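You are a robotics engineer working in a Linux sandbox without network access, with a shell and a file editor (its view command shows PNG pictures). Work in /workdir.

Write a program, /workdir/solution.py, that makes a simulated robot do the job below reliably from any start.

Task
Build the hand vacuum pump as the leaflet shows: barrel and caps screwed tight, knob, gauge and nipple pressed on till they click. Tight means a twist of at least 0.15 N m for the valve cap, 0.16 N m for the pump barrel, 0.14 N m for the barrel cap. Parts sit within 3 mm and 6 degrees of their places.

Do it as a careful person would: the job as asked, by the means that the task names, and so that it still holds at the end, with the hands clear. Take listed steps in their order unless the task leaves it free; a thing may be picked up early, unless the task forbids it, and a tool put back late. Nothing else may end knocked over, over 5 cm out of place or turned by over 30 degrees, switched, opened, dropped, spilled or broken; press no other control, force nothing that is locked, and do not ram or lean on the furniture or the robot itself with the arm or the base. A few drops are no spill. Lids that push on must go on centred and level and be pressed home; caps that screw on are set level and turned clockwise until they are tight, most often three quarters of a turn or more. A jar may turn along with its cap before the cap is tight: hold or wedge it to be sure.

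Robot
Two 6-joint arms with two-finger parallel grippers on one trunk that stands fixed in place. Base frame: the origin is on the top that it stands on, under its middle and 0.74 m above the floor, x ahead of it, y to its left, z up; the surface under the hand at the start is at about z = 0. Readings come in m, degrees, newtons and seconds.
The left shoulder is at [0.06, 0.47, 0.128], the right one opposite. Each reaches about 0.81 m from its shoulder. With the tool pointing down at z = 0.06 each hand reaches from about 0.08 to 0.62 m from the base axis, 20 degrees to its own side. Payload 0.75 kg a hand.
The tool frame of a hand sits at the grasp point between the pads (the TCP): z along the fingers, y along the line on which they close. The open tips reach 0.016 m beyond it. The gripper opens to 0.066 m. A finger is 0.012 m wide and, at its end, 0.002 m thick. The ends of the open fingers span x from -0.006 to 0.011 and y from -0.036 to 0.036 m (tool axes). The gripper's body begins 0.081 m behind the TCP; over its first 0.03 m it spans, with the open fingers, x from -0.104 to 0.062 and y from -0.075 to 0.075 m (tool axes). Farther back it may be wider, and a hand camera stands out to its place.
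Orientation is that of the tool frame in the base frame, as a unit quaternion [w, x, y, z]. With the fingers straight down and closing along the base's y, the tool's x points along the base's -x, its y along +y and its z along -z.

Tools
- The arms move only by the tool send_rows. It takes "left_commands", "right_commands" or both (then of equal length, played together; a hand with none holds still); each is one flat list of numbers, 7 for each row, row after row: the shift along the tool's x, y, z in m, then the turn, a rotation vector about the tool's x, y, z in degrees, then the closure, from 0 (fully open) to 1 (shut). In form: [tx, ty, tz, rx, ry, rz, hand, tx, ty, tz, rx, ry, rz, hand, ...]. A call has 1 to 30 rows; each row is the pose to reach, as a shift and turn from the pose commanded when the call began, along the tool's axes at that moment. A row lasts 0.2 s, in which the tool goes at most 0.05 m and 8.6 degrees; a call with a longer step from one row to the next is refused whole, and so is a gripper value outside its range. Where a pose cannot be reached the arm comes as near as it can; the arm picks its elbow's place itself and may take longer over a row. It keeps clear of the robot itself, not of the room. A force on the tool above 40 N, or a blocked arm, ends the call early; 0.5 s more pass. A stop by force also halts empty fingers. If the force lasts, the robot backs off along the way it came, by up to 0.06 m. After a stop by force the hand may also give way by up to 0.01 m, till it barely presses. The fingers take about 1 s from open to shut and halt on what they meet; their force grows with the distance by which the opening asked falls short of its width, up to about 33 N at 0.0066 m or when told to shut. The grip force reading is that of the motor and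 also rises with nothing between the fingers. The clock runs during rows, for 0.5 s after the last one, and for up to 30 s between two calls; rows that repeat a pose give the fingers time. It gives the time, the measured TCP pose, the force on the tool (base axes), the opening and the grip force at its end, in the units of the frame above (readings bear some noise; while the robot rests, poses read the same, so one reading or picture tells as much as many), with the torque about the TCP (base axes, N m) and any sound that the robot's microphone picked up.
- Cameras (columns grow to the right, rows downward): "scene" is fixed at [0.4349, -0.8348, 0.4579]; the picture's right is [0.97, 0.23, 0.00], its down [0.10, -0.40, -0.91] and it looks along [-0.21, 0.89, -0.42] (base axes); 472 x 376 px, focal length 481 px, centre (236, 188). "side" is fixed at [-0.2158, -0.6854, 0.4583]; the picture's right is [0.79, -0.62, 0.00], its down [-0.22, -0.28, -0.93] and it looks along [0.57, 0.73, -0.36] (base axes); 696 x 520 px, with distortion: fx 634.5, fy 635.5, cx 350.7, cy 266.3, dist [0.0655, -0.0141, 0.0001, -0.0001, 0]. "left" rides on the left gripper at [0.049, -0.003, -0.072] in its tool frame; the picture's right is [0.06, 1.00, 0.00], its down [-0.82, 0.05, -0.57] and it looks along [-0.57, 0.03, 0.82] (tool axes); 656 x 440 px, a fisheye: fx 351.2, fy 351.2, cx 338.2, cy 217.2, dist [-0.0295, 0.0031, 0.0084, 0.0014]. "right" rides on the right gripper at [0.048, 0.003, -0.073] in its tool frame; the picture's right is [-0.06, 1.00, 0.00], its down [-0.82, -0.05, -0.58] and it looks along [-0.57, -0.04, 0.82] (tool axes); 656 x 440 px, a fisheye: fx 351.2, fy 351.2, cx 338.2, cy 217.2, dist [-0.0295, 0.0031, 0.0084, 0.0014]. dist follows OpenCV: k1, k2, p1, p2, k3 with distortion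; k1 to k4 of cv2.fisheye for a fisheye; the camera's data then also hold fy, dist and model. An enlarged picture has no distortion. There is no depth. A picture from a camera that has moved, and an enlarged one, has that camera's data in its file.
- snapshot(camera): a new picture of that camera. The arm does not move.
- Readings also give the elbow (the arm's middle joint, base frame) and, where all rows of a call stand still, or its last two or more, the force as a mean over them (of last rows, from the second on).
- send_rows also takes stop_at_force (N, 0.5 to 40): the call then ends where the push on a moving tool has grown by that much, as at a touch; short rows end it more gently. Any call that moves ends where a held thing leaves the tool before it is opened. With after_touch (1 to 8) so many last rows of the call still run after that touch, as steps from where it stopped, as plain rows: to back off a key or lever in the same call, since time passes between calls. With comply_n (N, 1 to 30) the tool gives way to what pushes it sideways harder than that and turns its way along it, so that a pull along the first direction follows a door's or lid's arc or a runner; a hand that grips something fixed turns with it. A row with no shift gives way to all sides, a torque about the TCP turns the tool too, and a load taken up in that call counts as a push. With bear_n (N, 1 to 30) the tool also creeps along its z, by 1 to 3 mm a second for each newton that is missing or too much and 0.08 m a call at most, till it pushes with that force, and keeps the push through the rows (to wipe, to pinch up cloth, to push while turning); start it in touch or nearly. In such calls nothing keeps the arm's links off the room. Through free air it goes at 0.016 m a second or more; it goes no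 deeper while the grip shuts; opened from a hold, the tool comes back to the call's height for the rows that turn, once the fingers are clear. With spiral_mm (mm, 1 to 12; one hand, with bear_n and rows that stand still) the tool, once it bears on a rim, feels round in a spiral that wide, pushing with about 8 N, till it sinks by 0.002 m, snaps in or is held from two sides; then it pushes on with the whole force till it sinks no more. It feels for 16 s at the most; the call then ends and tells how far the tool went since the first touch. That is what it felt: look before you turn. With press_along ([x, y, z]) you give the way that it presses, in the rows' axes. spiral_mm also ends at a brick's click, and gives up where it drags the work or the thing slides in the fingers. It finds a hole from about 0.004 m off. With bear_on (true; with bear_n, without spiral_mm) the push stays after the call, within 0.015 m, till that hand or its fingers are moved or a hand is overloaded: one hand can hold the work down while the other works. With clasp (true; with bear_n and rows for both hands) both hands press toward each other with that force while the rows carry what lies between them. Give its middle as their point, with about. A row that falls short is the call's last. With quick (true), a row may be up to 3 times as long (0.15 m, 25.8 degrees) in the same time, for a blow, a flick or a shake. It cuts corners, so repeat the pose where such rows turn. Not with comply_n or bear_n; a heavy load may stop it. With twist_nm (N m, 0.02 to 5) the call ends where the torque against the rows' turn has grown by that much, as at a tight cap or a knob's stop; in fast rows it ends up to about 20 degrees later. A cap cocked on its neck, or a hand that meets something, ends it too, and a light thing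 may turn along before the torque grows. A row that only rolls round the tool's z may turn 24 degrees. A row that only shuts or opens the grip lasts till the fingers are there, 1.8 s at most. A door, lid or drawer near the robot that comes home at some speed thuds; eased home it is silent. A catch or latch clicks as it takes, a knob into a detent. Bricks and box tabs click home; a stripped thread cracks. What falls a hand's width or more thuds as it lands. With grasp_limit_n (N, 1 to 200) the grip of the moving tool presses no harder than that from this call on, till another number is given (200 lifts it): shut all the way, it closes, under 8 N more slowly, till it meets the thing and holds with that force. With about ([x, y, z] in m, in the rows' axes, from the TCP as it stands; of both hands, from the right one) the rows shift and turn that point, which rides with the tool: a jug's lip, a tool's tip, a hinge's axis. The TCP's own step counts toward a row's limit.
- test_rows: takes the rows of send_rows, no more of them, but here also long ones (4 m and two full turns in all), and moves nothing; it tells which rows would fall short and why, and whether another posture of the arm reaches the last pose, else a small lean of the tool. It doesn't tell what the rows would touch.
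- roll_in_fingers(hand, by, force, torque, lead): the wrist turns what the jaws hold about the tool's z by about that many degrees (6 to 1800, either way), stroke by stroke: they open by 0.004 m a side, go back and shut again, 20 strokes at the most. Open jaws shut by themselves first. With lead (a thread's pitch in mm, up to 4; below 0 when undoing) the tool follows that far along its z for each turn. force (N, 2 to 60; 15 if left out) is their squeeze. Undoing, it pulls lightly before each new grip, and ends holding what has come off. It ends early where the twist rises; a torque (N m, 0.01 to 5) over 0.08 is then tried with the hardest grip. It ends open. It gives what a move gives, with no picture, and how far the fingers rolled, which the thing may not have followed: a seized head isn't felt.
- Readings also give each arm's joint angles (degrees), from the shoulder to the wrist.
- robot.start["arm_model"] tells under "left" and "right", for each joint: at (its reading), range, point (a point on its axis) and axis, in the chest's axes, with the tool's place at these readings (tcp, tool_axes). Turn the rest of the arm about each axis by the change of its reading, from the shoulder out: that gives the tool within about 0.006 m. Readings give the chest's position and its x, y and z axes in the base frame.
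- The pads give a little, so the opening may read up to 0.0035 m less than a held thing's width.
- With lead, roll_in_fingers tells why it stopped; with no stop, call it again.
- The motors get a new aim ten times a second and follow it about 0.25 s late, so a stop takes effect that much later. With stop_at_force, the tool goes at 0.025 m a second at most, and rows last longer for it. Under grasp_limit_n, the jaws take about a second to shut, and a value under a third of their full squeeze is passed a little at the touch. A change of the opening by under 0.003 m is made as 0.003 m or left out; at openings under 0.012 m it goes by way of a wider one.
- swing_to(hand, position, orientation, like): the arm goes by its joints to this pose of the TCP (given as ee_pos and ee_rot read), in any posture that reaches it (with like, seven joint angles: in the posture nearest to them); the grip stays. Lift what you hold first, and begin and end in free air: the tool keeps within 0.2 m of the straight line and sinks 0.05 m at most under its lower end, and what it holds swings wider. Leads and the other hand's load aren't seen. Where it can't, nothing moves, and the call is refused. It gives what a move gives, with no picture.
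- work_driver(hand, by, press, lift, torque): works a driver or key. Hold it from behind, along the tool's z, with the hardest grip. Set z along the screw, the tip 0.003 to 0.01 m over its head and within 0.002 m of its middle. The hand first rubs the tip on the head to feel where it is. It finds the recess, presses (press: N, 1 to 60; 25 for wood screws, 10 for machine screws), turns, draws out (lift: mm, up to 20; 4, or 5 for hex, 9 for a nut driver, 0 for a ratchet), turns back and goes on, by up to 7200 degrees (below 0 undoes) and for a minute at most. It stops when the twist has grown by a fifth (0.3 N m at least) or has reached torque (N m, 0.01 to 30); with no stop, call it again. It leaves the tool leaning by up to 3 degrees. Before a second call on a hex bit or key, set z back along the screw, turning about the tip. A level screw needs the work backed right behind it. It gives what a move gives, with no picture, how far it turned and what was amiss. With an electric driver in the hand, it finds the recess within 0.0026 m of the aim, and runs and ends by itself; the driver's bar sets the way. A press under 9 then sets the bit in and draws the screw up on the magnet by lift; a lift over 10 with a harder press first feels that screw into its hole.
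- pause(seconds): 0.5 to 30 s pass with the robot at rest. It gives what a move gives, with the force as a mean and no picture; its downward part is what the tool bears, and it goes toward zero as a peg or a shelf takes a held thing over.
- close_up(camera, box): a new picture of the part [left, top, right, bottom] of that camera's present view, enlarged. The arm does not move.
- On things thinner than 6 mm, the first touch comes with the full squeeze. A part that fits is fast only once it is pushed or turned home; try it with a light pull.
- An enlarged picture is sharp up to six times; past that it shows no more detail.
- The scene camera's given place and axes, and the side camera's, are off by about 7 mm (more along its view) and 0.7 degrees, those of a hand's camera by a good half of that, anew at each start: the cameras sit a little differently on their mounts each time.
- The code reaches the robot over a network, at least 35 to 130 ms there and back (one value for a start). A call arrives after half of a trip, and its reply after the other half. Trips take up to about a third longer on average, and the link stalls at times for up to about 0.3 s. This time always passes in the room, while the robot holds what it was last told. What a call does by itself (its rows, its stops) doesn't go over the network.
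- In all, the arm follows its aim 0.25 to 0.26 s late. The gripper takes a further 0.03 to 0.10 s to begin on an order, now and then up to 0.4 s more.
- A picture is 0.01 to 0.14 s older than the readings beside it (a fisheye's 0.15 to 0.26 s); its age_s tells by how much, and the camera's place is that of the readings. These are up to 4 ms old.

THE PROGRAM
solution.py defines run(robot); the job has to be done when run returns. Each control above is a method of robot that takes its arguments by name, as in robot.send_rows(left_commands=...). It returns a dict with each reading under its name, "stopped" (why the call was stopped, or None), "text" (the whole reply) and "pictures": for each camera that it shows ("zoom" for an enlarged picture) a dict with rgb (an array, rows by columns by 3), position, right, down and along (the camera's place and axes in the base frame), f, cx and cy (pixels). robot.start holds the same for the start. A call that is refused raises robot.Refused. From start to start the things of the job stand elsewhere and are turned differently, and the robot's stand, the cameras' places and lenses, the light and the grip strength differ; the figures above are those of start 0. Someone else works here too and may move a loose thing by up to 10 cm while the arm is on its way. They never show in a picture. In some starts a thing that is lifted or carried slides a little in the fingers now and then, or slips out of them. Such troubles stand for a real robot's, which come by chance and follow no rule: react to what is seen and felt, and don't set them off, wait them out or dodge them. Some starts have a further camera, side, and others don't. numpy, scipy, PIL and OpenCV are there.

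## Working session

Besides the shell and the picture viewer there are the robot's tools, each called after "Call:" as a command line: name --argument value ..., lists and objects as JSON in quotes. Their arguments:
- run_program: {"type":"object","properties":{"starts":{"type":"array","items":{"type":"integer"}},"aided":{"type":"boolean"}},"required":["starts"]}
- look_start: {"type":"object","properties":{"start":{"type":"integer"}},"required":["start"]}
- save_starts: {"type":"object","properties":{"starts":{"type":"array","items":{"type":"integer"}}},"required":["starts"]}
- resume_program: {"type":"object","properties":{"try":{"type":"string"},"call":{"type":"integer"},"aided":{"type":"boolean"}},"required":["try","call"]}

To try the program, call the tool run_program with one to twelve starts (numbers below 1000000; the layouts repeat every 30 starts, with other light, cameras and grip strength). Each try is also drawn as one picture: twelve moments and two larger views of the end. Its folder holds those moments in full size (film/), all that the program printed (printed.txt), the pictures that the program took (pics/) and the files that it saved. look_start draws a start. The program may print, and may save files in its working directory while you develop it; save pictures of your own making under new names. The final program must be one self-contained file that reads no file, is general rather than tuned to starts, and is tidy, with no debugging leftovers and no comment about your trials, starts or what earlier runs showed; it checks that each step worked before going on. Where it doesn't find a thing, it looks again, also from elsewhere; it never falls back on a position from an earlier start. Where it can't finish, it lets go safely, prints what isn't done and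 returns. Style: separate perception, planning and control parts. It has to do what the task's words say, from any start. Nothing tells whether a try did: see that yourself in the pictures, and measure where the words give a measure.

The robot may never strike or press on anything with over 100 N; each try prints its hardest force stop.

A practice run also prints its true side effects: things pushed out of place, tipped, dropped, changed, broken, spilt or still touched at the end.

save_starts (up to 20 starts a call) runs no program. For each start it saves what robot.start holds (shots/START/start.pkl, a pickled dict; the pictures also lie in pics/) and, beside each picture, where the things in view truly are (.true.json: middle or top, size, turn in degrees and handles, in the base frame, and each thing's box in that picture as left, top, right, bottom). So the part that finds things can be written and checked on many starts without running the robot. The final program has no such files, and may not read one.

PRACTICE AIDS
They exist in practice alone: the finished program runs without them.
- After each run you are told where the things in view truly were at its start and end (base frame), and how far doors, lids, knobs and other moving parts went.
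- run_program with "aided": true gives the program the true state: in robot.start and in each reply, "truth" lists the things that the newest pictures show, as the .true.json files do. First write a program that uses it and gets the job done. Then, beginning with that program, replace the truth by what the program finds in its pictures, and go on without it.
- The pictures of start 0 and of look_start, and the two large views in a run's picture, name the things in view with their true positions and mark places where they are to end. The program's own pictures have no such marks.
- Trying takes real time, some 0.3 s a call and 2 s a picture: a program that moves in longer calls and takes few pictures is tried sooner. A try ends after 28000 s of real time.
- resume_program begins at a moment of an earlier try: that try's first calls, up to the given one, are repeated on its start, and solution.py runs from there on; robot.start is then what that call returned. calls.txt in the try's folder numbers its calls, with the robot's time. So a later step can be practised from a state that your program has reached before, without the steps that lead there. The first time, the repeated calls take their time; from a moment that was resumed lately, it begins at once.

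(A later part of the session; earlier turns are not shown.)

```bash
cd /workdir; ls; wc -l src/*.py; cat src/a_geometry.py src/b_shapes.py
```

```text
dev
pics
runs
shots
solution.py
src
start0
  100 src/a_geometry.py
  300 src/b_shapes.py
  127 src/c_robot.py
  383 src/d_perception.py
  230 src/e_planning.py
  191 src/f_control.py
  336 src/g_job.py
 1667 total
"""Builds the hand vacuum pump of the leaflet with two arms and their hand cameras.

Perception fits the outlines of the known parts to the pictures and calibrates both arms on the
pump's foot.  Planning chooses arms, grasps and collision-free routes.  Control moves the soft,
rubbing joints precisely.  The job at the end of the file ties these together, step by step.
Lengths are in metres and angles in radians unless a name or comment says otherwise.
"""
import functools
import itertools
from dataclasses import dataclass, replace

import cv2
import numpy as np
from numpy.linalg import inv, norm
from scipy.spatial.transform import Rotation

MM = 0.001
DEG = np.pi / 180
UP = np.array([0.0, 0.0, 1.0])
SIDES = ("left", "right")


class Trouble(Exception):
    """A step that could not be done."""


# ======================================================================================
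# Geometry
# ======================================================================================

def rotation(vector):
    return Rotation.from_rotvec(vector).as_matrix()


def rotation_vector(matrix):
    return Rotation.from_matrix(matrix).as_rotvec()


def pose(position=(0, 0, 0), axes=np.eye(3)):
    result = np.eye(4)
    result[:3, :3], result[:3, 3] = axes, position
    return result


def motion(six):
    """The pose of a shift and a rotation vector."""
    return pose(six[:3], rotation(six[3:]))


def motion_vector(transform):
    return np.r_[transform[:3, 3], rotation_vector(transform[:3, :3])]


def raised(transform, height):
    return pose(UP * height) @ transform


def distance(first, second):
    return norm((first - second)[:3, 3])


def between(first, last, share):
    return first @ motion(motion_vector(inv(first) @ last) * share)


def apply(transform, points):
    return np.asarray(points) @ transform[:3, :3].T + transform[:3, 3]


def adjoint(transform):
    """Carries small motions from the transform's own frame into its parent frame."""
    axes, position = transform[:3, :3], transform[:3, 3]
    return np.block([[axes, np.cross(position, axes.T).T], [np.zeros((3, 3)), axes]])


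def orthonormal(matrix):
    left, _, right = np.linalg.svd(matrix)
    return left @ right


def unit(vectors):
    return vectors / np.maximum(norm(vectors, axis=-1, keepdims=True), 1e-12)


def heading(angle):
    return np.stack([np.cos(angle), np.sin(angle), np.zeros_like(angle)], -1)


def wrapped(angle):
    return (angle + np.pi) % (2 * np.pi) - np.pi


def tilt_of(transform):
    return np.arccos(np.clip(transform[2, 2], -1, 1))


def ramp(values, zero, one):
    return np.clip((values - zero) / (one - zero), 0, 1)


# ======================================================================================
# The pump: shapes of its parts and the leaflet's steps
# ======================================================================================

@dataclass
class Marks:
    """Points on a shape: outline points, with the ways along and out, or spots of colour."""
    points: np.ndarray
    along: np.ndarray
    outward: np.ndarray
    colour: np.ndarray

    @classmethod
    def of(cls, points, along, outward, colour):
        points, along, outward = np.broadcast_arrays(points, along, outward)
        return cls(points, along, outward, np.broadcast_to(colour, len(points)))

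    @classmethod
    def join(cls, many):
        return cls(*map(np.concatenate, zip(*(vars(marks).values() for marks in many))))

    def __len__(self):
        return len(self.points)

    def __getitem__(self, chosen):
        return Marks(*(array[chosen] for array in vars(self).values()))

    def moved(self, transform):
        turn = transform[:3, :3].T
        return Marks(apply(transform, self.points), self.along @ turn, self.outward @ turn, self.colour)

    def thinned(self, count):
        return self[np.linspace(0, len(self) - 1, min(count, len(self))).astype(int)]


def spokes(radius, spacing=1.2 * MM):
    count = max(16, int(2 * np.pi * radius / spacing))
    return heading(np.linspace(0, 2 * np.pi, count, endpoint=False))


def circle(centre, radius, colour):
    out = spokes(radius)
    return Marks.of(centre + out * radius, np.cross(UP, out), out, colour)


def line(start, end, outward, colour, spacing=1.2 * MM):
    count = max(1, int(norm(end - start) / spacing))
    shares = (np.arange(count)[:, None] + 0.5) / count
    return Marks.of(start + shares * (end - start), unit(end - start), outward, colour)


class Lathe:
    """A round body.  Its profile runs in mm from the bottom's middle, out and up, to the top's
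    middle, as (radius, height); a colour named among the corners holds from there on."""

    def __init__(self, *profile):
        corners, self.colours, colour = [(0, 0)], [], None
        for entry in profile:
            if isinstance(entry, str):
                colour = entry
            else:
                corners.append(entry)
                self.colours.append(colour)
        self.radii, self.heights = np.array(corners, float).T * MM
        self.normals = unit(np.stack([np.diff(self.heights), -np.diff(self.radii)], 1))
        self.radius, self.height = self.radii.max(), self.heights.max()

    def hides(self, points, eye):
        """Which of the points lie behind this body, as seen from the eye."""
        skin = 0.2 * MM
        walls = np.diff(self.heights) > 1e-6
        low, high = self.heights[:-1][walls], self.heights[1:][walls]
        slope = np.diff(self.radii)[walls] / (high - low)
        ray = eye - points
        rise = np.where(abs(ray[:, 2:]) < 1e-9, 1e-9, ray[:, 2:])
        enter, leave = np.sort([(low + skin - points[:, 2:]) / rise,
                                (high - skin - points[:, 2:]) / rise], axis=0).clip(0, 1)
        radius, growth = self.radii[:-1][walls] - skin + slope * (points[:, 2:] - low), slope * rise
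        a = (ray[:, :2] ** 2).sum(1, keepdims=True) - growth ** 2
        b = (points[:, :2] * ray[:, :2]).sum(1, keepdims=True) - radius * growth
        c = (points[:, :2] ** 2).sum(1, keepdims=True) - radius ** 2
        deepest = np.clip(-b / np.where(abs(a) < 1e-12, 1e-12, a), enter, leave)
        inside = np.min([a * t * t + 2 * b * t + c for t in (enter, leave, deepest)], axis=0) < 0
        return (inside & (leave > enter)).any(1)

    def faces(self, band, out, points, eye):
        """How squarely a band of the profile faces the eye at these points."""
        return (unit(eye - points) * (out * self.normals[band, 0] + UP * self.normals[band, 1])).sum(1)

    def outline(self, eye):
        """The silhouette and the borders between colours that the eye sees."""
        found = []
        for band in range(1, len(self.normals)):
            radius, height = self.radii[band], self.heights[band]
            before, after = self.normals[band - 1], self.normals[band]
            ring = circle(UP * height, radius, self.colours[band])
            out = ring.outward
            sees_before, sees_after = (self.faces(k, out, ring.points, eye) > 0 for k in (band - 1, band))
            if before[0] * after[1] > before[1] * after[0]:
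                mean = before + after
                found.append(Marks(ring.points, ring.along, out * mean[0] + UP * mean[1],
                                   np.where(sees_after, self.colours[band], self.colours[band - 1])
                                   )[sees_before != sees_after])
            if self.colours[band] != self.colours[band - 1]:
                found.append(Marks.of(ring.points, ring.along, UP * before[0] - out * before[1],
                                      self.colours[band - 1])[sees_before & sees_after])
            if after[0] > 1e-3:
                grazing = (radius - after[1] * (eye[2] - height) / after[0]) / max(norm(eye[:2]), 1e-9)
                for side in (1, -1) if abs(grazing) < 1 else ():
                    out = heading(np.arctan2(eye[1], eye[0]) + side * np.arccos(grazing))
                    found.append(line(out * radius + UP * height,
                                      out * self.radii[band + 1] + UP * self.heights[band + 1],
                                      out * after[0] + UP * after[1], self.colours[band]))
        marks = Marks.join(found)
        return marks[~self.hides(marks.points, eye)]

    def spots(self, eye):
        """Spots spread over the surface that the eye sees well."""
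        found = []
        for band, colour in enumerate(self.colours):
            ends = np.stack([self.radii, self.heights], 1)[band:band + 2]
            count = round(norm(ends[1] - ends[0]) / (2.5 * MM))
            for share in (np.arange(count) + 0.5) / max(count, 1) if colour != "hollow" else ():
                radius, height = ends[0] + share * (ends[1] - ends[0])
                out = spokes(radius, 2.5 * MM)
                points = out * radius + UP * height
                found.append(Marks.of(points, out, out, colour)[self.faces(band, out, points, eye) > 0.45])
        marks = Marks.join(found)
        return marks[~self.hides(marks.points, eye)]


@dataclass(frozen=True, eq=False)
class Part:
    name: str
    shape: Lathe
    grip_width: float
    grip_height: float          # of the fingertips over the part's bottom

    @property
    def opening(self):
        """How wide the fingers open to pass over it."""
        return min(2 * self.shape.radius, self.grip_width + 6 * MM) + 16 * MM

    @property
    def top(self):
        """The part as shut fingers on its top take it."""
        return replace(self, grip_width=0.0, grip_height=self.shape.height)


def valve(name, colour):
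    return Part(name, Lathe(colour, (5.7, 0), (7.53, 2.4), (7.53, 12.1), "black", (7.53, 14.45), colour,
                            (7.53, 24.2), (6.1, 26.3), (0, 26.3)), 15 * MM, 16.5 * MM)


INLET_VALVE = valve("inlet valve", "red")
OUTLET_VALVE = valve("outlet valve", "blue")
VALVE_CAP = Part("valve cap", Lathe(
    "hollow", (12.5, 0), "brass", (15.98, 0), (15.98, 23.5), (15.64, 23.6), (15.64, 26.75), (13, 28.6), (7, 29.1),
    (0, 29.4)), 32 * MM, 13 * MM)
FILTER = Part("air filter", Lathe(
    "cream", (9.7, 0), (11.8, 1.65), (11.8, 22.1), (9, 26.2), (0, 26.2)), 23.6 * MM, 13 * MM)
SPRING = Part("piston spring", Lathe(
    "hollow", (13, 0), "coil", (13.7, 0), (14.9, 1.1), (14.9, 39.6), (14.6, 41), (12.8, 41), "hollow",
    (0, 41)), 31 * MM, 14 * MM)
BARREL = Part("pump barrel", Lathe(
    "hollow", (17.5, 0), "black", (23.45, 0), (23.45, 16.4), (21.2, 16.4), "steel", (21.2, 89.1),
    (19, 90.3), (16.86, 90.3), "hollow", (0, 90.3)), 42.4 * MM, 50 * MM)
PISTON = Part("piston", Lathe(
    "black", (16.1, 0), (16.62, 2.3), (16.62, 5.9), "orange", (16.62, 9.3), "black", (16.62, 14.1),
    (6, 14.1), "steel", (6, 59.8), (4.5, 59.8), (4.5, 71.7), (3.3, 73.4), (0, 73.4)), 12 * MM, 39 * MM)
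BARREL_CAP = Part("barrel cap", Lathe(
    "hollow", (22, 0), "black", (26, 0), (26.26, 18.95), (25.45, 19.8), (8.25, 19.8), "hollow",
    (0, 19.8)), 52.4 * MM, 6 * MM)
KNOB = Part("pump knob", Lathe(
    "hollow", (4.8, 0), "red", (11.5, 0), (12.05, 0.55), (12.05, 13.7), (20.08, 17.9), (20.08, 28.15),
    (13, 34.2), (0, 34.2)), 40 * MM, 10 * MM)
NIPPLE = Part("hose nipple", Lathe(
    "hollow", (4.3, 0), "orange", (11.04, 0), (11.04, 17.8), (4.15, 21.7), (4.15, 31), (3.2, 34.8),
    (0, 34.8)), 22 * MM, 6.5 * MM)
GAUGE = Part("vacuum gauge", Lathe(
    "hollow", (4.3, 0), "brass", (10.35, 0), (11.06, 0.7), (11.06, 15.5), "steel", (18.7, 15.5), (19.97, 15.9),
    (19.97, 27.6), (18.3, 29.7), "white", (0, 29.7)), 40 * MM, 9 * MM)

TRAY_FLOOR, TRAY_RIM = 4 * MM, 11 * MM
PLATE = np.array([98.0, 58.8, 18.0]) * MM       # half length, half width and height
IN_PORT, OUT_PORT, MIDDLE, NIPPLE_SPIGOT, GAUGE_SPIGOT = np.array(
    [(-68.1, 23, 0), (68.1, 23, 0), (0, 19, 0), (-38.85, -36.92, 0), (38.85, -36.92, 0)]) * MM


@dataclass(frozen=True, eq=False)
class Step:
    """Heights are those of the part's bottom over the table, on the axis of its site."""
    part: Part
    site: np.ndarray
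    fastening: str              # "set", "push", "screw" or "click"
    clear: float                # over the highest thing at the site
    rim: float                  # where it catches if it is off centre
    rest: float                 # where it rests before it is fastened
    home: float


def step(part, site, fastening, *heights):
    return Step(part, site, fastening, *np.array(heights) * MM)


STEPS = (
    step(INLET_VALVE, IN_PORT, "set", 31.5, 31.5, 18, 18),
    step(OUTLET_VALVE, OUT_PORT, "set", 31.5, 31.5, 18, 18),
    step(VALVE_CAP, IN_PORT, "screw", 43.6, 31.3, 24, 20),
    step(VALVE_CAP, OUT_PORT, "screw", 43.6, 31.3, 24, 20),
    step(FILTER, MIDDLE, "push", 33.7, 33.7, 24.5, 18),
    step(SPRING, MIDDLE, "set", 44.5, 44.5, 34, 34),
    step(BARREL, MIDDLE, "screw", 76, 33.6, 24, 18),
    step(PISTON, MIDDLE, "push", 108.2, 108.2, 76, 76),
    step(BARREL_CAP, MIDDLE, "screw", 149.3, 107, 102.3, 96),
    step(KNOB, MIDDLE, "click", 149.3, 149.3, 138.5, 136),
    step(NIPPLE, NIPPLE_SPIGOT, "click", 37.5, 37.5, 25, 24),
    step(GAUGE, GAUGE_SPIGOT, "click", 37.5, 37.5, 25, 24),
)


@dataclass(eq=False)
class Body:
    """A round body somewhere."""
    shape: Lathe
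    pose: np.ndarray

    def outline(self, eye):
        return self.shape.outline(apply(inv(self.pose), eye)).moved(self.pose)

    def spots(self, eye):
        return self.shape.spots(apply(inv(self.pose), eye)).moved(self.pose)

    def hides(self, points, eye):
        back = inv(self.pose)
        return self.shape.hides(apply(back, points), apply(back, eye))

    def hull(self):
        """Points on the rims of the cylinder around it."""
        rim = spokes(self.shape.radius, 10 * MM) * self.shape.radius
        return apply(self.pose, np.vstack([rim, rim + UP * self.shape.height]))

    @property
    def middle(self):
        return apply(self.pose, UP * self.shape.height / 2)

    @property
    def pillar(self):
        """The upright cylinder around it, as x, y, radius and top."""
        hull = self.hull()
        return *self.middle[:2], norm((hull - self.middle)[:, :2], axis=1).max(), hull[:, 2].max()


def boss(site, radius, height, bore):
    return Body(Lathe("brass", (radius, 0), (radius, height - 0.9), (radius - 0.9, height), (bore, height),
                      "hollow", (0, height)), pose(site + UP * PLATE[2]))


class Foot:
    """The green plate with its brass bosses, and the parts that stand firmly on it."""
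    RING, NUT, NUT_HEIGHT, FILLET = 21 * MM, 7.7 * MM, 6.25 * MM, 5 * MM
    RINGS = ((IN_PORT, "red"), (OUT_PORT, "blue"))
    SPREAD = np.array(list(itertools.product((-1, -0.5, 0, 0.5, 1), (-1, 0, 1), [1]))) * PLATE

    def __init__(self):
        spigot = Lathe("brass", (4, 0), (4, 10.25), (2.8, 11.45), (0, 11.45))
        self.bodies = [boss(IN_PORT, 11.46, 13.5, 8.9), boss(OUT_PORT, 11.46, 13.5, 8.9),
                       boss(MIDDLE, 16.42, 15.65, 13.24),
                       *(Body(spigot, pose(site + UP * (PLATE[2] + self.NUT_HEIGHT)))
                         for site in (NIPPLE_SPIGOT, GAUGE_SPIGOT))]
        self.loose_bodies = []

    def plate_outline(self, eye):
        """The rounded top edges that the eye looks over; the sides that face it fade into their shadows."""
        for out in heading(np.arange(4) * np.pi / 2):
            along = np.cross(UP, out)
            reach, length = abs(out) @ PLATE, abs(along) @ PLATE - 6 * MM
            axis = out * (reach - self.FILLET) + UP * (PLATE[2] - self.FILLET)
            sight = np.array([(eye - axis) @ out, (eye - axis) @ UP])
            angle = np.arctan2(sight[1], sight[0]) - np.arccos(min(1, self.FILLET / norm(sight)))
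            normal = out * np.cos(angle) + UP * np.sin(angle)
            middle = axis + normal * self.FILLET
            if angle > 0:
                yield line(middle - along * length, middle + along * length, normal, "green", 2 * MM)

    def nut_outline(self, site, eye):
        for out in heading(np.arange(6) * np.pi / 3):
            middle, half = site + out * self.NUT + UP * PLATE[2], np.cross(UP, out) * self.NUT * 0.46
            if (eye - middle) @ out < 0:
                middle = middle + UP * self.NUT_HEIGHT
            yield line(middle - half, middle + half, out, "brass")

    def hides(self, points, eye):
        return np.any([body.hides(points, eye) for body in self.bodies + self.loose_bodies], axis=0)

    def outline(self, eye):
        marks = Marks.join([*self.plate_outline(eye), *self.nut_outline(NIPPLE_SPIGOT, eye),
                            *self.nut_outline(GAUGE_SPIGOT, eye), *(body.outline(eye) for body in self.bodies),
                            *(circle(site + UP * PLATE[2], self.RING, colour) for site, colour in self.RINGS)])
        return marks[~self.hides(marks.points, eye)]
```

```bash
cd /workdir; cat src/f_control.py
```

```text
# ======================================================================================
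# Control
# ======================================================================================

class Arm:
    """Moves one arm.  Tool poses are the true ones; only the rows are in the frame of the readings."""
    STIFFNESS = np.array([100, 265, 227, 60, 60, 10.4])     # N m per radian

    def __init__(self, robot, side, calibration):
        self.robot, self.side, self.calibration = robot, side, calibration
        self.chain = calibration.chains[side]
        self.load = None            # the item in the fingers, with its pose in the tool frame
        self.heard_snap = False
        self.take_in(robot.start)
        self.command = self.read_tool
        self.closure = float(np.clip(1 - self.opening / FULL_OPENING, 0, 1))

    def take_in(self, reply):
        w, x, y, z = reply[f"{self.side}_ee_rot"]
        self.read_tool = pose(reply[f"{self.side}_ee_pos"], Rotation.from_quat([x, y, z, w]).as_matrix())
        self.read_joints = self.chain.joints(self.read_tool)
        self.opening = reply[f"{self.side}_gripper_width"]
        self.twist = -np.dot(reply[f"{self.side}_torque"], self.read_tool[:3, 2])
        self.heard_snap |= "snap" in str(reply.get("heard"))
        self.force = np.array(reply[f"{self.side}_force"])  #DEV

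    @property
    def joints(self):
        return self.read_joints + self.calibration.offsets(self.side)

    @property
    def tool(self):
        return self.chain.forward(self.joints)[0]

    @property
    def slack(self):
        """How far friction holds each joint back; the shoulder's grows with the arm's reach."""
        reach = norm((backed(self.read_tool, self.chain.hand)[:3, 3] - self.chain.shoulder)[:2])
        return np.array([0.26, 1.4 * reach, 0.44, 0.03, 0.07, 0.22]) * DEG

    def view(self, picture):
        return self.calibration.place(View(picture, self.side, self.read_joints, self.read_tool, self.opening))

    def look(self):
        self.take_in(self.robot.pause(seconds=0.5))
        return self.view(self.robot.snapshot(camera=self.side)["pictures"][self.side])

    def look_closely(self, view, points):
        """An enlarged picture of the part of the present view in which these points lie."""
        pixels = view.pixels(points)
        size = np.clip(1.25 * np.ptp(pixels, axis=0).max(), 110, view.size[1])
        corner = np.clip((pixels.min(0) + pixels.max(0) - size) / 2, 0, view.size - size)
        box = [int(value) for value in (*corner, *(corner + size))]
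        return self.view(self.robot.close_up(camera=self.side, box=box)["pictures"]["zoom"])

    def send(self, commands, **options):
        """Plays poses as rows, in as many calls as it takes.  Gives the reason of a stop, or None."""
        rows = []
        for first, last in zip([self.command, *commands], commands):
            shift, turn = np.split(motion_vector(inv(first) @ last), 2)
            only_rolls = norm(turn[:2]) < 0.1 * DEG and norm(shift) < 0.5 * MM
            count = int(max(norm(shift) / 0.045, norm(turn) / ((23 if only_rolls else 8.3) * DEG))) + 1
            rows += [between(first, last, (k + 1) / count) for k in range(count)]
        for batch in (rows[k:k + 30] for k in range(0, len(rows), 30)):
            steps = [motion_vector(inv(self.command) @ row) for row in batch]
            numbers = [float(value) for six in steps for value in (*six[:3], *six[3:] / DEG, self.closure)]
            try:
                reply = self.robot.send_rows(**{f"{self.side}_commands": numbers}, **options)
            except self.robot.Refused as refusal:
                raise Trouble(f"a move was refused: {refusal}")
            self.take_in(reply)
            self.command = self.read_tool if reply["stopped"] else batch[-1]
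            if reply["stopped"]:
                return reply["stopped"]
        return None

    def follow(self, tools, free=np.inf, push=0.0, **options):
        """Goes through poses, leading each joint by its slack and by what a push downward (N) bends it.
        A miss under the free distance tells of free air; it then corrects the belief about the commanded pose."""
        path, slack = np.vstack([self.joints, self.chain.joints(np.array(tools))]), self.slack
        if abs(np.diff(path, axis=0)).max() > 90 * DEG:
            raise Trouble("the arm can't follow this path")
        lead = np.clip(np.diff(path, axis=0) * len(tools) / (0.04 * DEG), -1, 1) * slack
        bend = self.chain.forward(path[-1])[1][2] * -push / self.STIFFNESS
        commands = path[1:] + lead + bend - self.calibration.offsets(self.side)
        expected = self.read_joints
        for command in commands:
            expected = np.clip(expected, command - slack, command + slack)
        stop = self.send([self.chain.forward(command)[0] for command in commands], **options)
        if not stop and distance(self.tool, tools[-1]) < free:
            self.command = self.chain.forward(commands[-1] + 0.5 * (self.read_joints - expected))[0]
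        return stop

    def glide(self, goal, step=4 * MM, **options):
        """Goes slowly and straight to a pose nearby."""
        start = self.tool
        shift, turn = np.split(motion_vector(inv(start) @ goal), 2)
        count = int(max(norm(shift), 0.1 * norm(turn)) / step) + 1
        stop = self.follow([between(start, goal, (k + 1) / count) for k in range(count)], **options)
        note('   glide', self.side, (self.tool - goal)[:3, 3] / MM, rotation_vector(self.tool[:3, :3] @ goal[:3, :3].T) / DEG, 'z %.1f' % (self.tool[2, 3] / MM), 'F', self.force, stop or '')  #DEV
        return stop

    def approach(self, goal):
        """Goes along the fingers to a pose, in ever shorter steps, each of which mends the error of the last."""
        start = self.tool
        stations = [backed(goal, way) for way in np.array([40, 24, 12, 5]) * MM if way < distance(start, goal) - 3 * MM]
        for station in stations + [goal]:
            for _ in range(3):
                stop = self.glide(station)
                if stop or distance(self.tool, station) < (2.5 if station is goal else 6) * MM:
                    break
            if stop or distance(self.tool, station) > 6 * MM:
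                self.glide(start, free=0)
                raise Trouble("the fingers met something")

    def press(self, above, force, floor=0.0):
        """Pushes down on the plumb line of a pose for as long as the hand sinks and is over the floor."""
        aim = above.copy()
        while True:
            height = self.tool[2, 3]
            self.follow([raised(aim, height - aim[2, 3] - depth) for depth in (MM, 2 * MM)], free=0, push=force)
            note('   press', force, 'z %.1f' % (self.tool[2, 3] / MM), (self.tool - above)[:2, 3] / MM, 'F', self.force, 'w %.1f' % (self.opening / MM), self.heard_snap)  #DEV
            aim[:2, 3] += 0.6 * (above - self.tool)[:2, 3]
            if self.tool[2, 3] > height - MM or self.tool[2, 3] < floor:
                return

    def press_till_snap(self, above, forces, floor):
        for force in forces:
            if not self.heard_snap and self.tool[2, 3] > floor:
                self.press(above, force, floor)

    def set_opening(self, opening):
        self.closure = float(np.clip(1 - opening / FULL_OPENING, 0, 1))
        self.send([self.command])

    def grip(self, part):
        """Shuts the fingers; tells if they hold something as wide as the part."""
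        self.set_opening(0)
        return self.holds(part)

    def holds(self, part):
        return -5 * MM < self.opening - part.grip_width < 3 * MM

    def let_go(self, part):
        """Stops pushing, opens the fingers and backs them away from a part."""
        self.glide(raised(self.tool, 0.5 * MM), free=0)
        self.set_opening(part.opening)
        self.load = None
        self.glide(backed(self.tool, way_out(part, pitch_of(self.tool)) + 25 * MM), step=7 * MM)

    def lower(self, bottom, heights):
        """Lowers the load through heights over a pose till something bears it."""
        for height in heights:
            goal = raised(bottom, height) @ inv(self.load.pose)
            self.glide(goal, free=3.5 * MM)
            if (self.tool - goal)[2, 3] > 4.5 * MM:
                break


class Arms:
    """Takes the arms through free air, one at a time."""

    def __init__(self, robot, scene):
        self.scene, self.parked = scene, set()
        self.by_side = {side: Arm(robot, side, scene.calibration) for side in SIDES}

    def __getitem__(self, side):
        return self.by_side[side]

    def __iter__(self):
        return iter(self.by_side.values())

    def travel(self, arm, goal):
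        points = hand_points(arm.opening)
        points = np.vstack([points, arm.load.hull()]) if arm.load else points
        stop = arm.follow(plan_route(arm.chain, arm.tool, goal, points, self.scene.surroundings()))
        note('move', arm.side, goal[:3, 3] / MM, 'az %.0f' % (azimuth_of(goal) / DEG), (arm.tool - goal)[:3, 3] / MM)  #DEV
        if stop or distance(arm.tool, goal) > 25 * MM:
            raise Trouble(f"the {arm.side} arm didn't get where it was sent")

    def park(self, arm):
        if arm not in self.parked:
            self.travel(arm, pose((0.28, 0.45 * arm.chain.outward, 0.26), hand_axes(0, 0)))
            self.parked.add(arm)

    def move(self, arm, goal):
        for other in self:
            if other is not arm:
                self.park(other)
        self.parked.discard(arm)
        self.travel(arm, goal)
```

```bash
cd /workdir; cat src/g_job.py
```

```text
# ======================================================================================
# Looking about
# ======================================================================================

GOOD_MATCH = 0.55


class Watch:
    """Takes the hands' cameras to where they see well, and keeps the scene up to date."""

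    def __init__(self, arms, scene, start):
        self.arms, self.scene, self.calibration = arms, scene, scene.calibration
        self.lenses = {arm.side: arm.view(start["pictures"][arm.side]) for arm in arms}

    def sweep(self, arm):
        """Views of the arm's half of the table."""
        outward = arm.chain.outward
        for y in (0.04, 0.15, 0.26, 0.37, 0.48):
            self.arms.move(arm, pose((0.28, y * outward, 0.23), hand_axes(-outward * np.pi / 2, -8 * DEG)))
            yield arm.look()

    def examine(self, view, shape, guess, shifts, blockers=()):
        """Fits a round body near a guessed pose (give or take the shifts, in mm), in the view and then in an
        enlarged picture.  It is tilted only if that matches clearly better.  Gives the body and its match."""
        model, priors = Body(shape, pose()), [spread_of(shifts, (tilt, tilt, 0.01)) for tilt in (0.25, 6)]
        roughs = [fit_outline(view, model, guess, prior, (5, 3.5, 2.2, 1.5), blockers) for prior in priors]
        if not roughs[0].length:
            return Body(shape, guess), 0.0
        close = self.arms[view.side].look_closely(view, np.vstack([Body(shape, rough.pose).hull() for rough in roughs]))
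        bodies = [Body(shape, fit_outline(close, model, guess, prior, (2, 1.2, 0.7, 0.5), blockers, rough.pose).pose)
                  for prior, rough in zip(priors, roughs)]
        matches = [resemblance(close, body, blockers) for body in bodies]
        best = int(matches[1] > matches[0] + 0.08)
        trace('examine', view=close, pose=bodies[best].pose, guess=guess, shifts=shifts, radius=shape.radius, height=shape.height, match=matches)  #DEV
        return bodies[best], matches[best]

    def see_foot(self, view, blockers=(), search=True):
        """Updates the calibration from the foot in this view, wherever it stands; tells if it was seen."""
        foot, prior = self.scene.foot, 4 * self.calibration.doubt(view) + spread_of(2, 0.3)
        fits = []
        if self.calibration.knows_foot:
            fits.append(fit_outline(view, foot, self.calibration.foot, prior, (8, 4, 2, 1, 0.5), blockers))
        if search and not any(fit.support > 0.4 for fit in fits):
            note('foot lost', [(round(f.support, 2), f.length) for f in fits])  #DEV
            fits += [fit_outline(view, foot, guess, prior + spread_of((20, 20, 0), (0, 0, 10)),
                                 (20, 12, 8, 4, 2, 1, 0.5), blockers) for guess in search_foot(view)]
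        fits = [fit for fit in fits if fit.support > 0.4 and fit.length > 150]
        if fits:
            self.calibration.update(view, max(fits, key=lambda fit: fit.support))
        else: note('FOOT NOT SEEN')  #DEV
        return bool(fits)

    def find_foot(self):
        if not any(self.see_foot(view) for side in ("right", "left") for view in self.sweep(self.arms[side])):
            raise Trouble("the pump's foot wasn't found")

    def calibrate(self, arm):
        """Looks at the foot with the wrist in several postures."""
        for turn, pitch in ((-135, 0), (-70, -12), (0, 25), (0, -15), (70, 12), (135, 0)):
            tool = plan_lookout(arm.chain, self.lenses[arm.side], apply(self.calibration.foot, Foot.SPREAD),
                                [turn * DEG], pitch * DEG, (0.15, 0.2, 0.25), self.scene.surroundings())
            if tool is not None:
                self.arms.move(arm, tool)
                self.see_foot(arm.look())
            else: note('no lookout', turn, pitch)  #DEV
        c = self.calibration; note('state', arm.side, c.offsets(arm.side) / DEG, c.state[c.MOUNT[arm.side]][:3] / MM, c.state[c.MOUNT[arm.side]][3:] / DEG, 'foot', c.state[24:26] / MM, c.state[26] / DEG)  #DEV

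    def see_site(self, view, blockers=()):
        """Takes the foot's place from this view above all, for work at one of its sites."""
        self.calibration.loosen_foot(MM, 0.3 * DEG)
        return self.see_foot(view, blockers)

    def spot_parts(self, view):
        """Seeks the missing parts in a view, and looks closely at each likely place."""
        ground = Ground(view, 3 * MM, MM)
        candidates = [(score, part, place) for part in self.scene.missing()
                      for score, place in search_body(ground, part.shape, [pose()])[:8] if score > 0.38]
        for score, part, place in sorted(candidates, key=lambda candidate: -candidate[0]):
            if part in self.scene.missing() and not self.scene.is_taken(Body(part.shape, place)):
                body, match = self.examine(view, part.shape, place, (6, 6, 2.5), self.scene.bodies())
                note('candidate', part.name, 'score %.2f match %.2f' % (score, match), body.pose[:3, 3] / MM, nearest_truth(body))  #DEV
                if match > GOOD_MATCH + 0.1:
                    self.scene.add(part, place)

    def search(self, arm):
        for view in self.sweep(arm) if self.scene.missing() else ():
            self.spot_parts(view)
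            if not self.scene.missing():
                break

    def survey(self):
        self.find_foot()
        for side in ("right", "left"):
            self.calibrate(self.arms[side])
            self.search(self.arms[side])
        self.scene.front = max([item.pose[0, 3] + 0.03 for item in self.scene.items], default=self.scene.front)

    def locate(self, part):
        for side in SIDES * 2:
            if not self.scene.found(part):
                self.search(self.arms[side])
        if not self.scene.found(part):
            raise Trouble(f"the {part.name} wasn't found")
        return min(self.scene.found(part), key=lambda item: norm(item.middle - self.calibration.foot[:3, 3]))

    def confirm(self, arm, item):
        """Measures anew where an item stands."""
        view = arm.look()
        _, place = Ground(view, item.pose[2, 3], MM).best_near(item.shape, item.pose)
        body, match = self.examine(view, item.shape, place, (6, 6, 2.5), self.scene.bodies(item))
        note('confirm', item.part.name, 'match %.2f' % match, (body.pose - item.pose)[:3, 3] / MM, body.pose[:3, 3] / MM, 'tilt %.1f' % (tilt_of(body.pose) / DEG))  #DEV
        if match < GOOD_MATCH:
            item.lost = True
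            self.spot_parts(view)
            raise Trouble(f"the {item.part.name} wasn't where it had been")
        item.pose = pose(body.pose[:3, 3])

    def take_bearings(self, arm):
        """Measures where the foot stands and how the load sits in the fingers."""
        view, load = arm.look(), arm.load
        if not arm.holds(load.part):
            arm.load = None
            self.scene.wanted.append(load.part)
            raise Trouble(f"the {load.part.name} slipped out of the fingers")
        self.see_site(view, [Body(load.shape, view.tool @ load.pose)])
        body, match = self.examine(view, load.shape, view.tool @ load.pose, (2.5, 1, 2.5))
        change = motion_vector(inv(view.tool @ load.pose) @ body.pose); note('in hand', load.part.name, 'match %.2f' % match, change[:3] / MM, change[3:5] / DEG)  #DEV
        if match > GOOD_MATCH:
            load.pose = inv(view.tool) @ body.pose

    def inspect(self, arm, step, height):
        """Measures how far a part sits over a height at its site."""
        view = arm.look()
        self.see_foot(view, [Body(step.part.shape, self.scene.site(step, height))], search=False)
        wanted = self.scene.site(step, height)
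        blockers = [body for body in self.scene.bodies() if body.shape is not step.part.shape
                    and (step.fastening in ("set", "push") or norm((body.pose - wanted)[:2, 3]) > MM)]
        body, match = self.examine(view, step.part.shape, wanted, (1.5, 1.5, 3), blockers)
        note('CHECK', step.part.name, 'match %.2f' % match, (body.pose - wanted)[:3, 3] / MM, 'tilt %.1f' % (tilt_of(body.pose) / DEG), nearest_truth(body))  #DEV
        return (body.pose - wanted)[2, 3]


# ======================================================================================
# The job
# ======================================================================================

LEAD = 2 * MM / (360 * DEG)     # of the threads
TIGHT = 0.26                    # N m beyond the twist with which a thread runs
PECKS = np.vstack([np.zeros((2, 3)), heading(np.array([0, 180, 60, 240, 120, 300]) * DEG) * 1.5 * MM,
                   heading(np.arange(8) * 135 * DEG) * 2.8 * MM])


class Builder:
    def __init__(self, robot):
        self.chains = {side: Chain(robot.start, side) for side in SIDES}
        self.scene = Scene(Calibration(self.chains))
        self.arms = Arms(robot, self.scene)
        self.watch = Watch(self.arms, self.scene, robot.start)

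    def pick(self, arm, item, pitch, azimuth):
        part = item.part

        def grip():
            return grip_poses(part, item.pose[:3, 3], azimuth, pitch)[0]

        arm.set_opening(part.opening)
        self.arms.move(arm, backed(grip(), way_out(part, pitch) + 30 * MM))
        self.watch.confirm(arm, item)
        arm.glide(backed(grip(), way_out(part, pitch) + 10 * MM))
        self.watch.confirm(arm, item)
        arm.approach(grip())
        if not arm.grip(part):
            item.lost = True
            arm.let_go(part)
            raise Trouble(f"the {part.name} wasn't gripped")
        note('gripped', part.name, '%.1f' % (arm.opening / MM))  #DEV
        self.scene.take(item)
        held = inv(arm.tool) @ pose(item.pose[:3, 3], rotation(UP * azimuth))
        arm.load = Item(part.shape, pose(held[:3, 3] * [1, 0, 1], hand_axes(0, pitch_of(arm.tool)).T), part)
        arm.glide(raised(arm.tool, 28 * MM))

    def set_down(self, arm, stand, azimuth):
        part, bottom = arm.load.part, pose(stand, rotation(UP * azimuth))
        self.arms.move(arm, backed(raised(bottom, 8 * MM) @ inv(arm.load.pose), 30 * MM))
        self.watch.take_bearings(arm)
        arm.lower(bottom, np.array([12, 5, 0, -4, -8]) * MM)
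        self.scene.wanted.append(part)
        self.scene.add(part, pose((arm.tool @ arm.load.pose)[:3, 3]))
        arm.let_go(part)

    def insert(self, arm, step, azimuth):
        """Brings the load to its site and lowers it till it rests there.  Caught on a rim, it tries again beside."""
        def aim(height, offset=(0, 0, 0)):
            return pose(offset) @ self.scene.site(step, height, azimuth) @ inv(arm.load.pose)

        def height_now():
            return (arm.tool @ arm.load.pose)[2, 3]

        stations = sorted({*np.arange(step.rest - 2 * MM, step.rim, 7 * MM), step.clear + 2 * MM, step.clear + 5 * MM,
                           *np.arange(step.rim + 2 * MM, step.clear, 7 * MM)}, reverse=True)
        self.arms.move(arm, backed(aim(step.clear + 8 * MM), 30 * MM))
        self.watch.take_bearings(arm)
        arm.glide(aim(step.clear + 10 * MM))
        for attempt, offset in enumerate(PECKS):
            self.watch.take_bearings(arm)
            arm.lower(pose(offset) @ self.scene.site(step, 0, azimuth), [at for at in stations if at < height_now() - MM])
            note('lowered', step.part.name, '%.1f' % (height_now() / MM), 'rest', step.rest / MM)  #DEV
            for force in range(4, 29 if step.fastening == "push" else 9, 4):
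                if force > 4 + 2 * attempt and height_now() > step.rim - 2 * MM:
                    break
                arm.press(aim(0, offset), force, aim(step.rest + MM)[2, 3])
                if height_now() < min(step.rest + 3 * MM, (step.rest + step.rim) / 2):
                    note('seated', step.part.name, '%.1f' % (height_now() / MM), 'rest', step.rest / MM, 'attempt', attempt, 'force', force)  #DEV
                    return
            note('CAUGHT', step.part.name, '%.1f' % (height_now() / MM), 'rim', step.rim / MM, 'attempt', attempt, 'force', force)  #DEV
            arm.glide(aim(height_now() + 12 * MM), free=6 * MM)
        raise Trouble(f"the {step.part.name} didn't go into its place")

    def place(self, step):
        """Sets a part at its site; gives the arm that did it."""
        while True:
            item = self.watch.locate(step.part)
            transfer = plan_transfer(self.watch.lenses, step, item, self.scene)
            note('PLAN', step.part.name, transfer.side, 'cost %.1f pitch %.0f take %.0f give %.0f' % (transfer.cost, transfer.pitch / DEG, transfer.take / DEG, transfer.give / DEG), transfer.stand)  #DEV
            arm = self.arms[transfer.side]
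            self.pick(arm, item, transfer.pitch, transfer.take)
            if transfer.stand is None:
                break
            self.set_down(arm, transfer.stand, transfer.give)
        arm.heard_snap = False
        self.insert(arm, step, transfer.give)
        if step.fastening == "click":
            arm.press_till_snap(arm.tool, range(8, 25, 4), arm.tool[2, 3] - 6 * MM)
            note('CLICK', step.part.name, arm.heard_snap)  #DEV
        arm.let_go(step.part)
        self.watch.inspect(arm, step, step.home if arm.heard_snap else step.rest)
        return arm

    def press_home(self, step):
        """Presses a part down with the shut fingertips."""
        side, pitch, azimuth = plan_pressing(self.watch.lenses, step, self.scene)
        note('PRESS', step.part.name, side, pitch / DEG, azimuth / DEG)  #DEV
        arm = self.arms[side]

        def touch():
            return grip_poses(step.part.top, self.scene.site(step, step.rest)[:3, 3], azimuth, pitch)[0]

        arm.heard_snap = False
        arm.set_opening(step.part.top.opening)
        self.arms.move(arm, backed(touch(), 30 * MM))
        self.watch.see_site(arm.look())
        arm.set_opening(0)
        arm.approach(backed(touch(), 8 * MM))
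        arm.glide(raised(touch(), 3 * MM), free=0)
        arm.press_till_snap(touch(), (4, 10, 17, 24) + (30,) * (step.fastening == "click"), touch()[2, 3] - 10 * MM)
        arm.glide(raised(arm.tool, 3 * MM), free=0)
        arm.glide(backed(arm.tool, 30 * MM))
        arm.set_opening(step.part.opening)
        self.watch.inspect(arm, step, step.home)

    def screw(self, step):
        plan = plan_screwing(step, self.scene)
        note('SCREW', plan.side, 'cost %.1f' % plan.cost, np.array([plan.pitch, plan.first, plan.last, plan.entry]) / DEG)  #DEV
        arm, part, turned = self.arms[plan.side], step.part, 0.0

        def grips(first, last, spacing, lead=0.0):
            azimuths = np.linspace(first, last, int(abs(last - first) / spacing) + 2)[1:]
            heights = np.maximum(step.home, step.rest - LEAD * turned - lead * (first - azimuths))
            return list(grip_poses(part, self.scene.site(step, 0)[:3, 3] + heights[:, None] * UP, azimuths, plan.pitch))

        def azimuth_now():
            middle = (plan.first + plan.last) / 2
            return middle + wrapped(azimuth_of(arm.tool) - middle)

        arm.set_opening(part.opening)
        self.arms.move(arm, backed(grips(plan.entry, plan.entry, 1)[0], way_out(part, plan.pitch) + 25 * MM))
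        self.watch.see_site(arm.look())
        arm.approach(grips(plan.entry, plan.entry, 1)[0])
        swing, stroke = (20 * DEG, 10 * DEG) if plan.pitch == 0 else (8 * DEG, 8 * DEG)
        tight, running = False, [0.14]
        while not tight and turned < 6.5 * 360 * DEG:
            arm.follow(grips(azimuth_now(), plan.first, swing))
            if not arm.grip(part):
                break
            while not tight and azimuth_now() > plan.last + 8 * DEG:
                start = azimuth_now()
                stop = arm.follow(grips(start, plan.last, stroke, LEAD), free=0, twist_nm=0.12)
                turned += start - azimuth_now()
                note('  stroke', '%.0f' % (turned / DEG), 'twist %.2f' % arm.twist, 'w %.1f' % (arm.opening / MM), (arm.tool - grips(azimuth_now(), azimuth_now(), 1)[0])[:3, 3] / MM, stop)  #DEV
                if not stop:
                    running.append(arm.twist)
                    break
                for tool in grips(azimuth_now(), max(plan.last - 4 * DEG, azimuth_now() - 30 * DEG), 3 * DEG):
                    arm.follow([tool], free=0)
                    note('    tighten %.0f %.2f' % (azimuth_now() / DEG, arm.twist))  #DEV
                    tight = arm.twist > np.median(running) + TIGHT
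                    if tight:
                        note('TIGHT', part.name, 'turned %.0f twist %.2f running %.2f' % (turned / DEG, arm.twist, np.median(running)))  #DEV
                        break
            arm.set_opening(part.opening)
        arm.follow(grips(azimuth_now(), plan.entry, swing))
        arm.let_go(part)
        self.watch.inspect(arm, step, step.home)
        if not tight:
            raise Trouble(f"the {part.name} didn't get tight")

    def persist(self, action, *arguments, attempts=4):
        for attempt in range(attempts):
            try:
                return action(*arguments)
            except Trouble as trouble:
                note('TROUBLE', trouble)  #DEV
                if attempt == attempts - 1 or any(arm.load for arm in self.arms):
                    raise

    def build(self, step):
        arm = self.persist(self.place, step)
        foot, body = self.scene.foot, Body(step.part.shape, pose(step.site + UP * step.rest))
        foot.loose_bodies.append(body)
        if step.fastening == "screw":
            self.persist(self.screw, step, attempts=3)
        elif step.rest > step.home and not arm.heard_snap:
            self.persist(self.press_home, step, attempts=3)
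        body.pose[2, 3] = step.home
        if step.fastening != "set":
            foot.loose_bodies.remove(body)
            foot.bodies.append(body)


def run(robot):
    builder = Builder(robot)
    builder.watch.survey()
    for step in STEPS:
        builder.build(step)
    for arm in builder.arms:
        builder.arms.park(arm)
```

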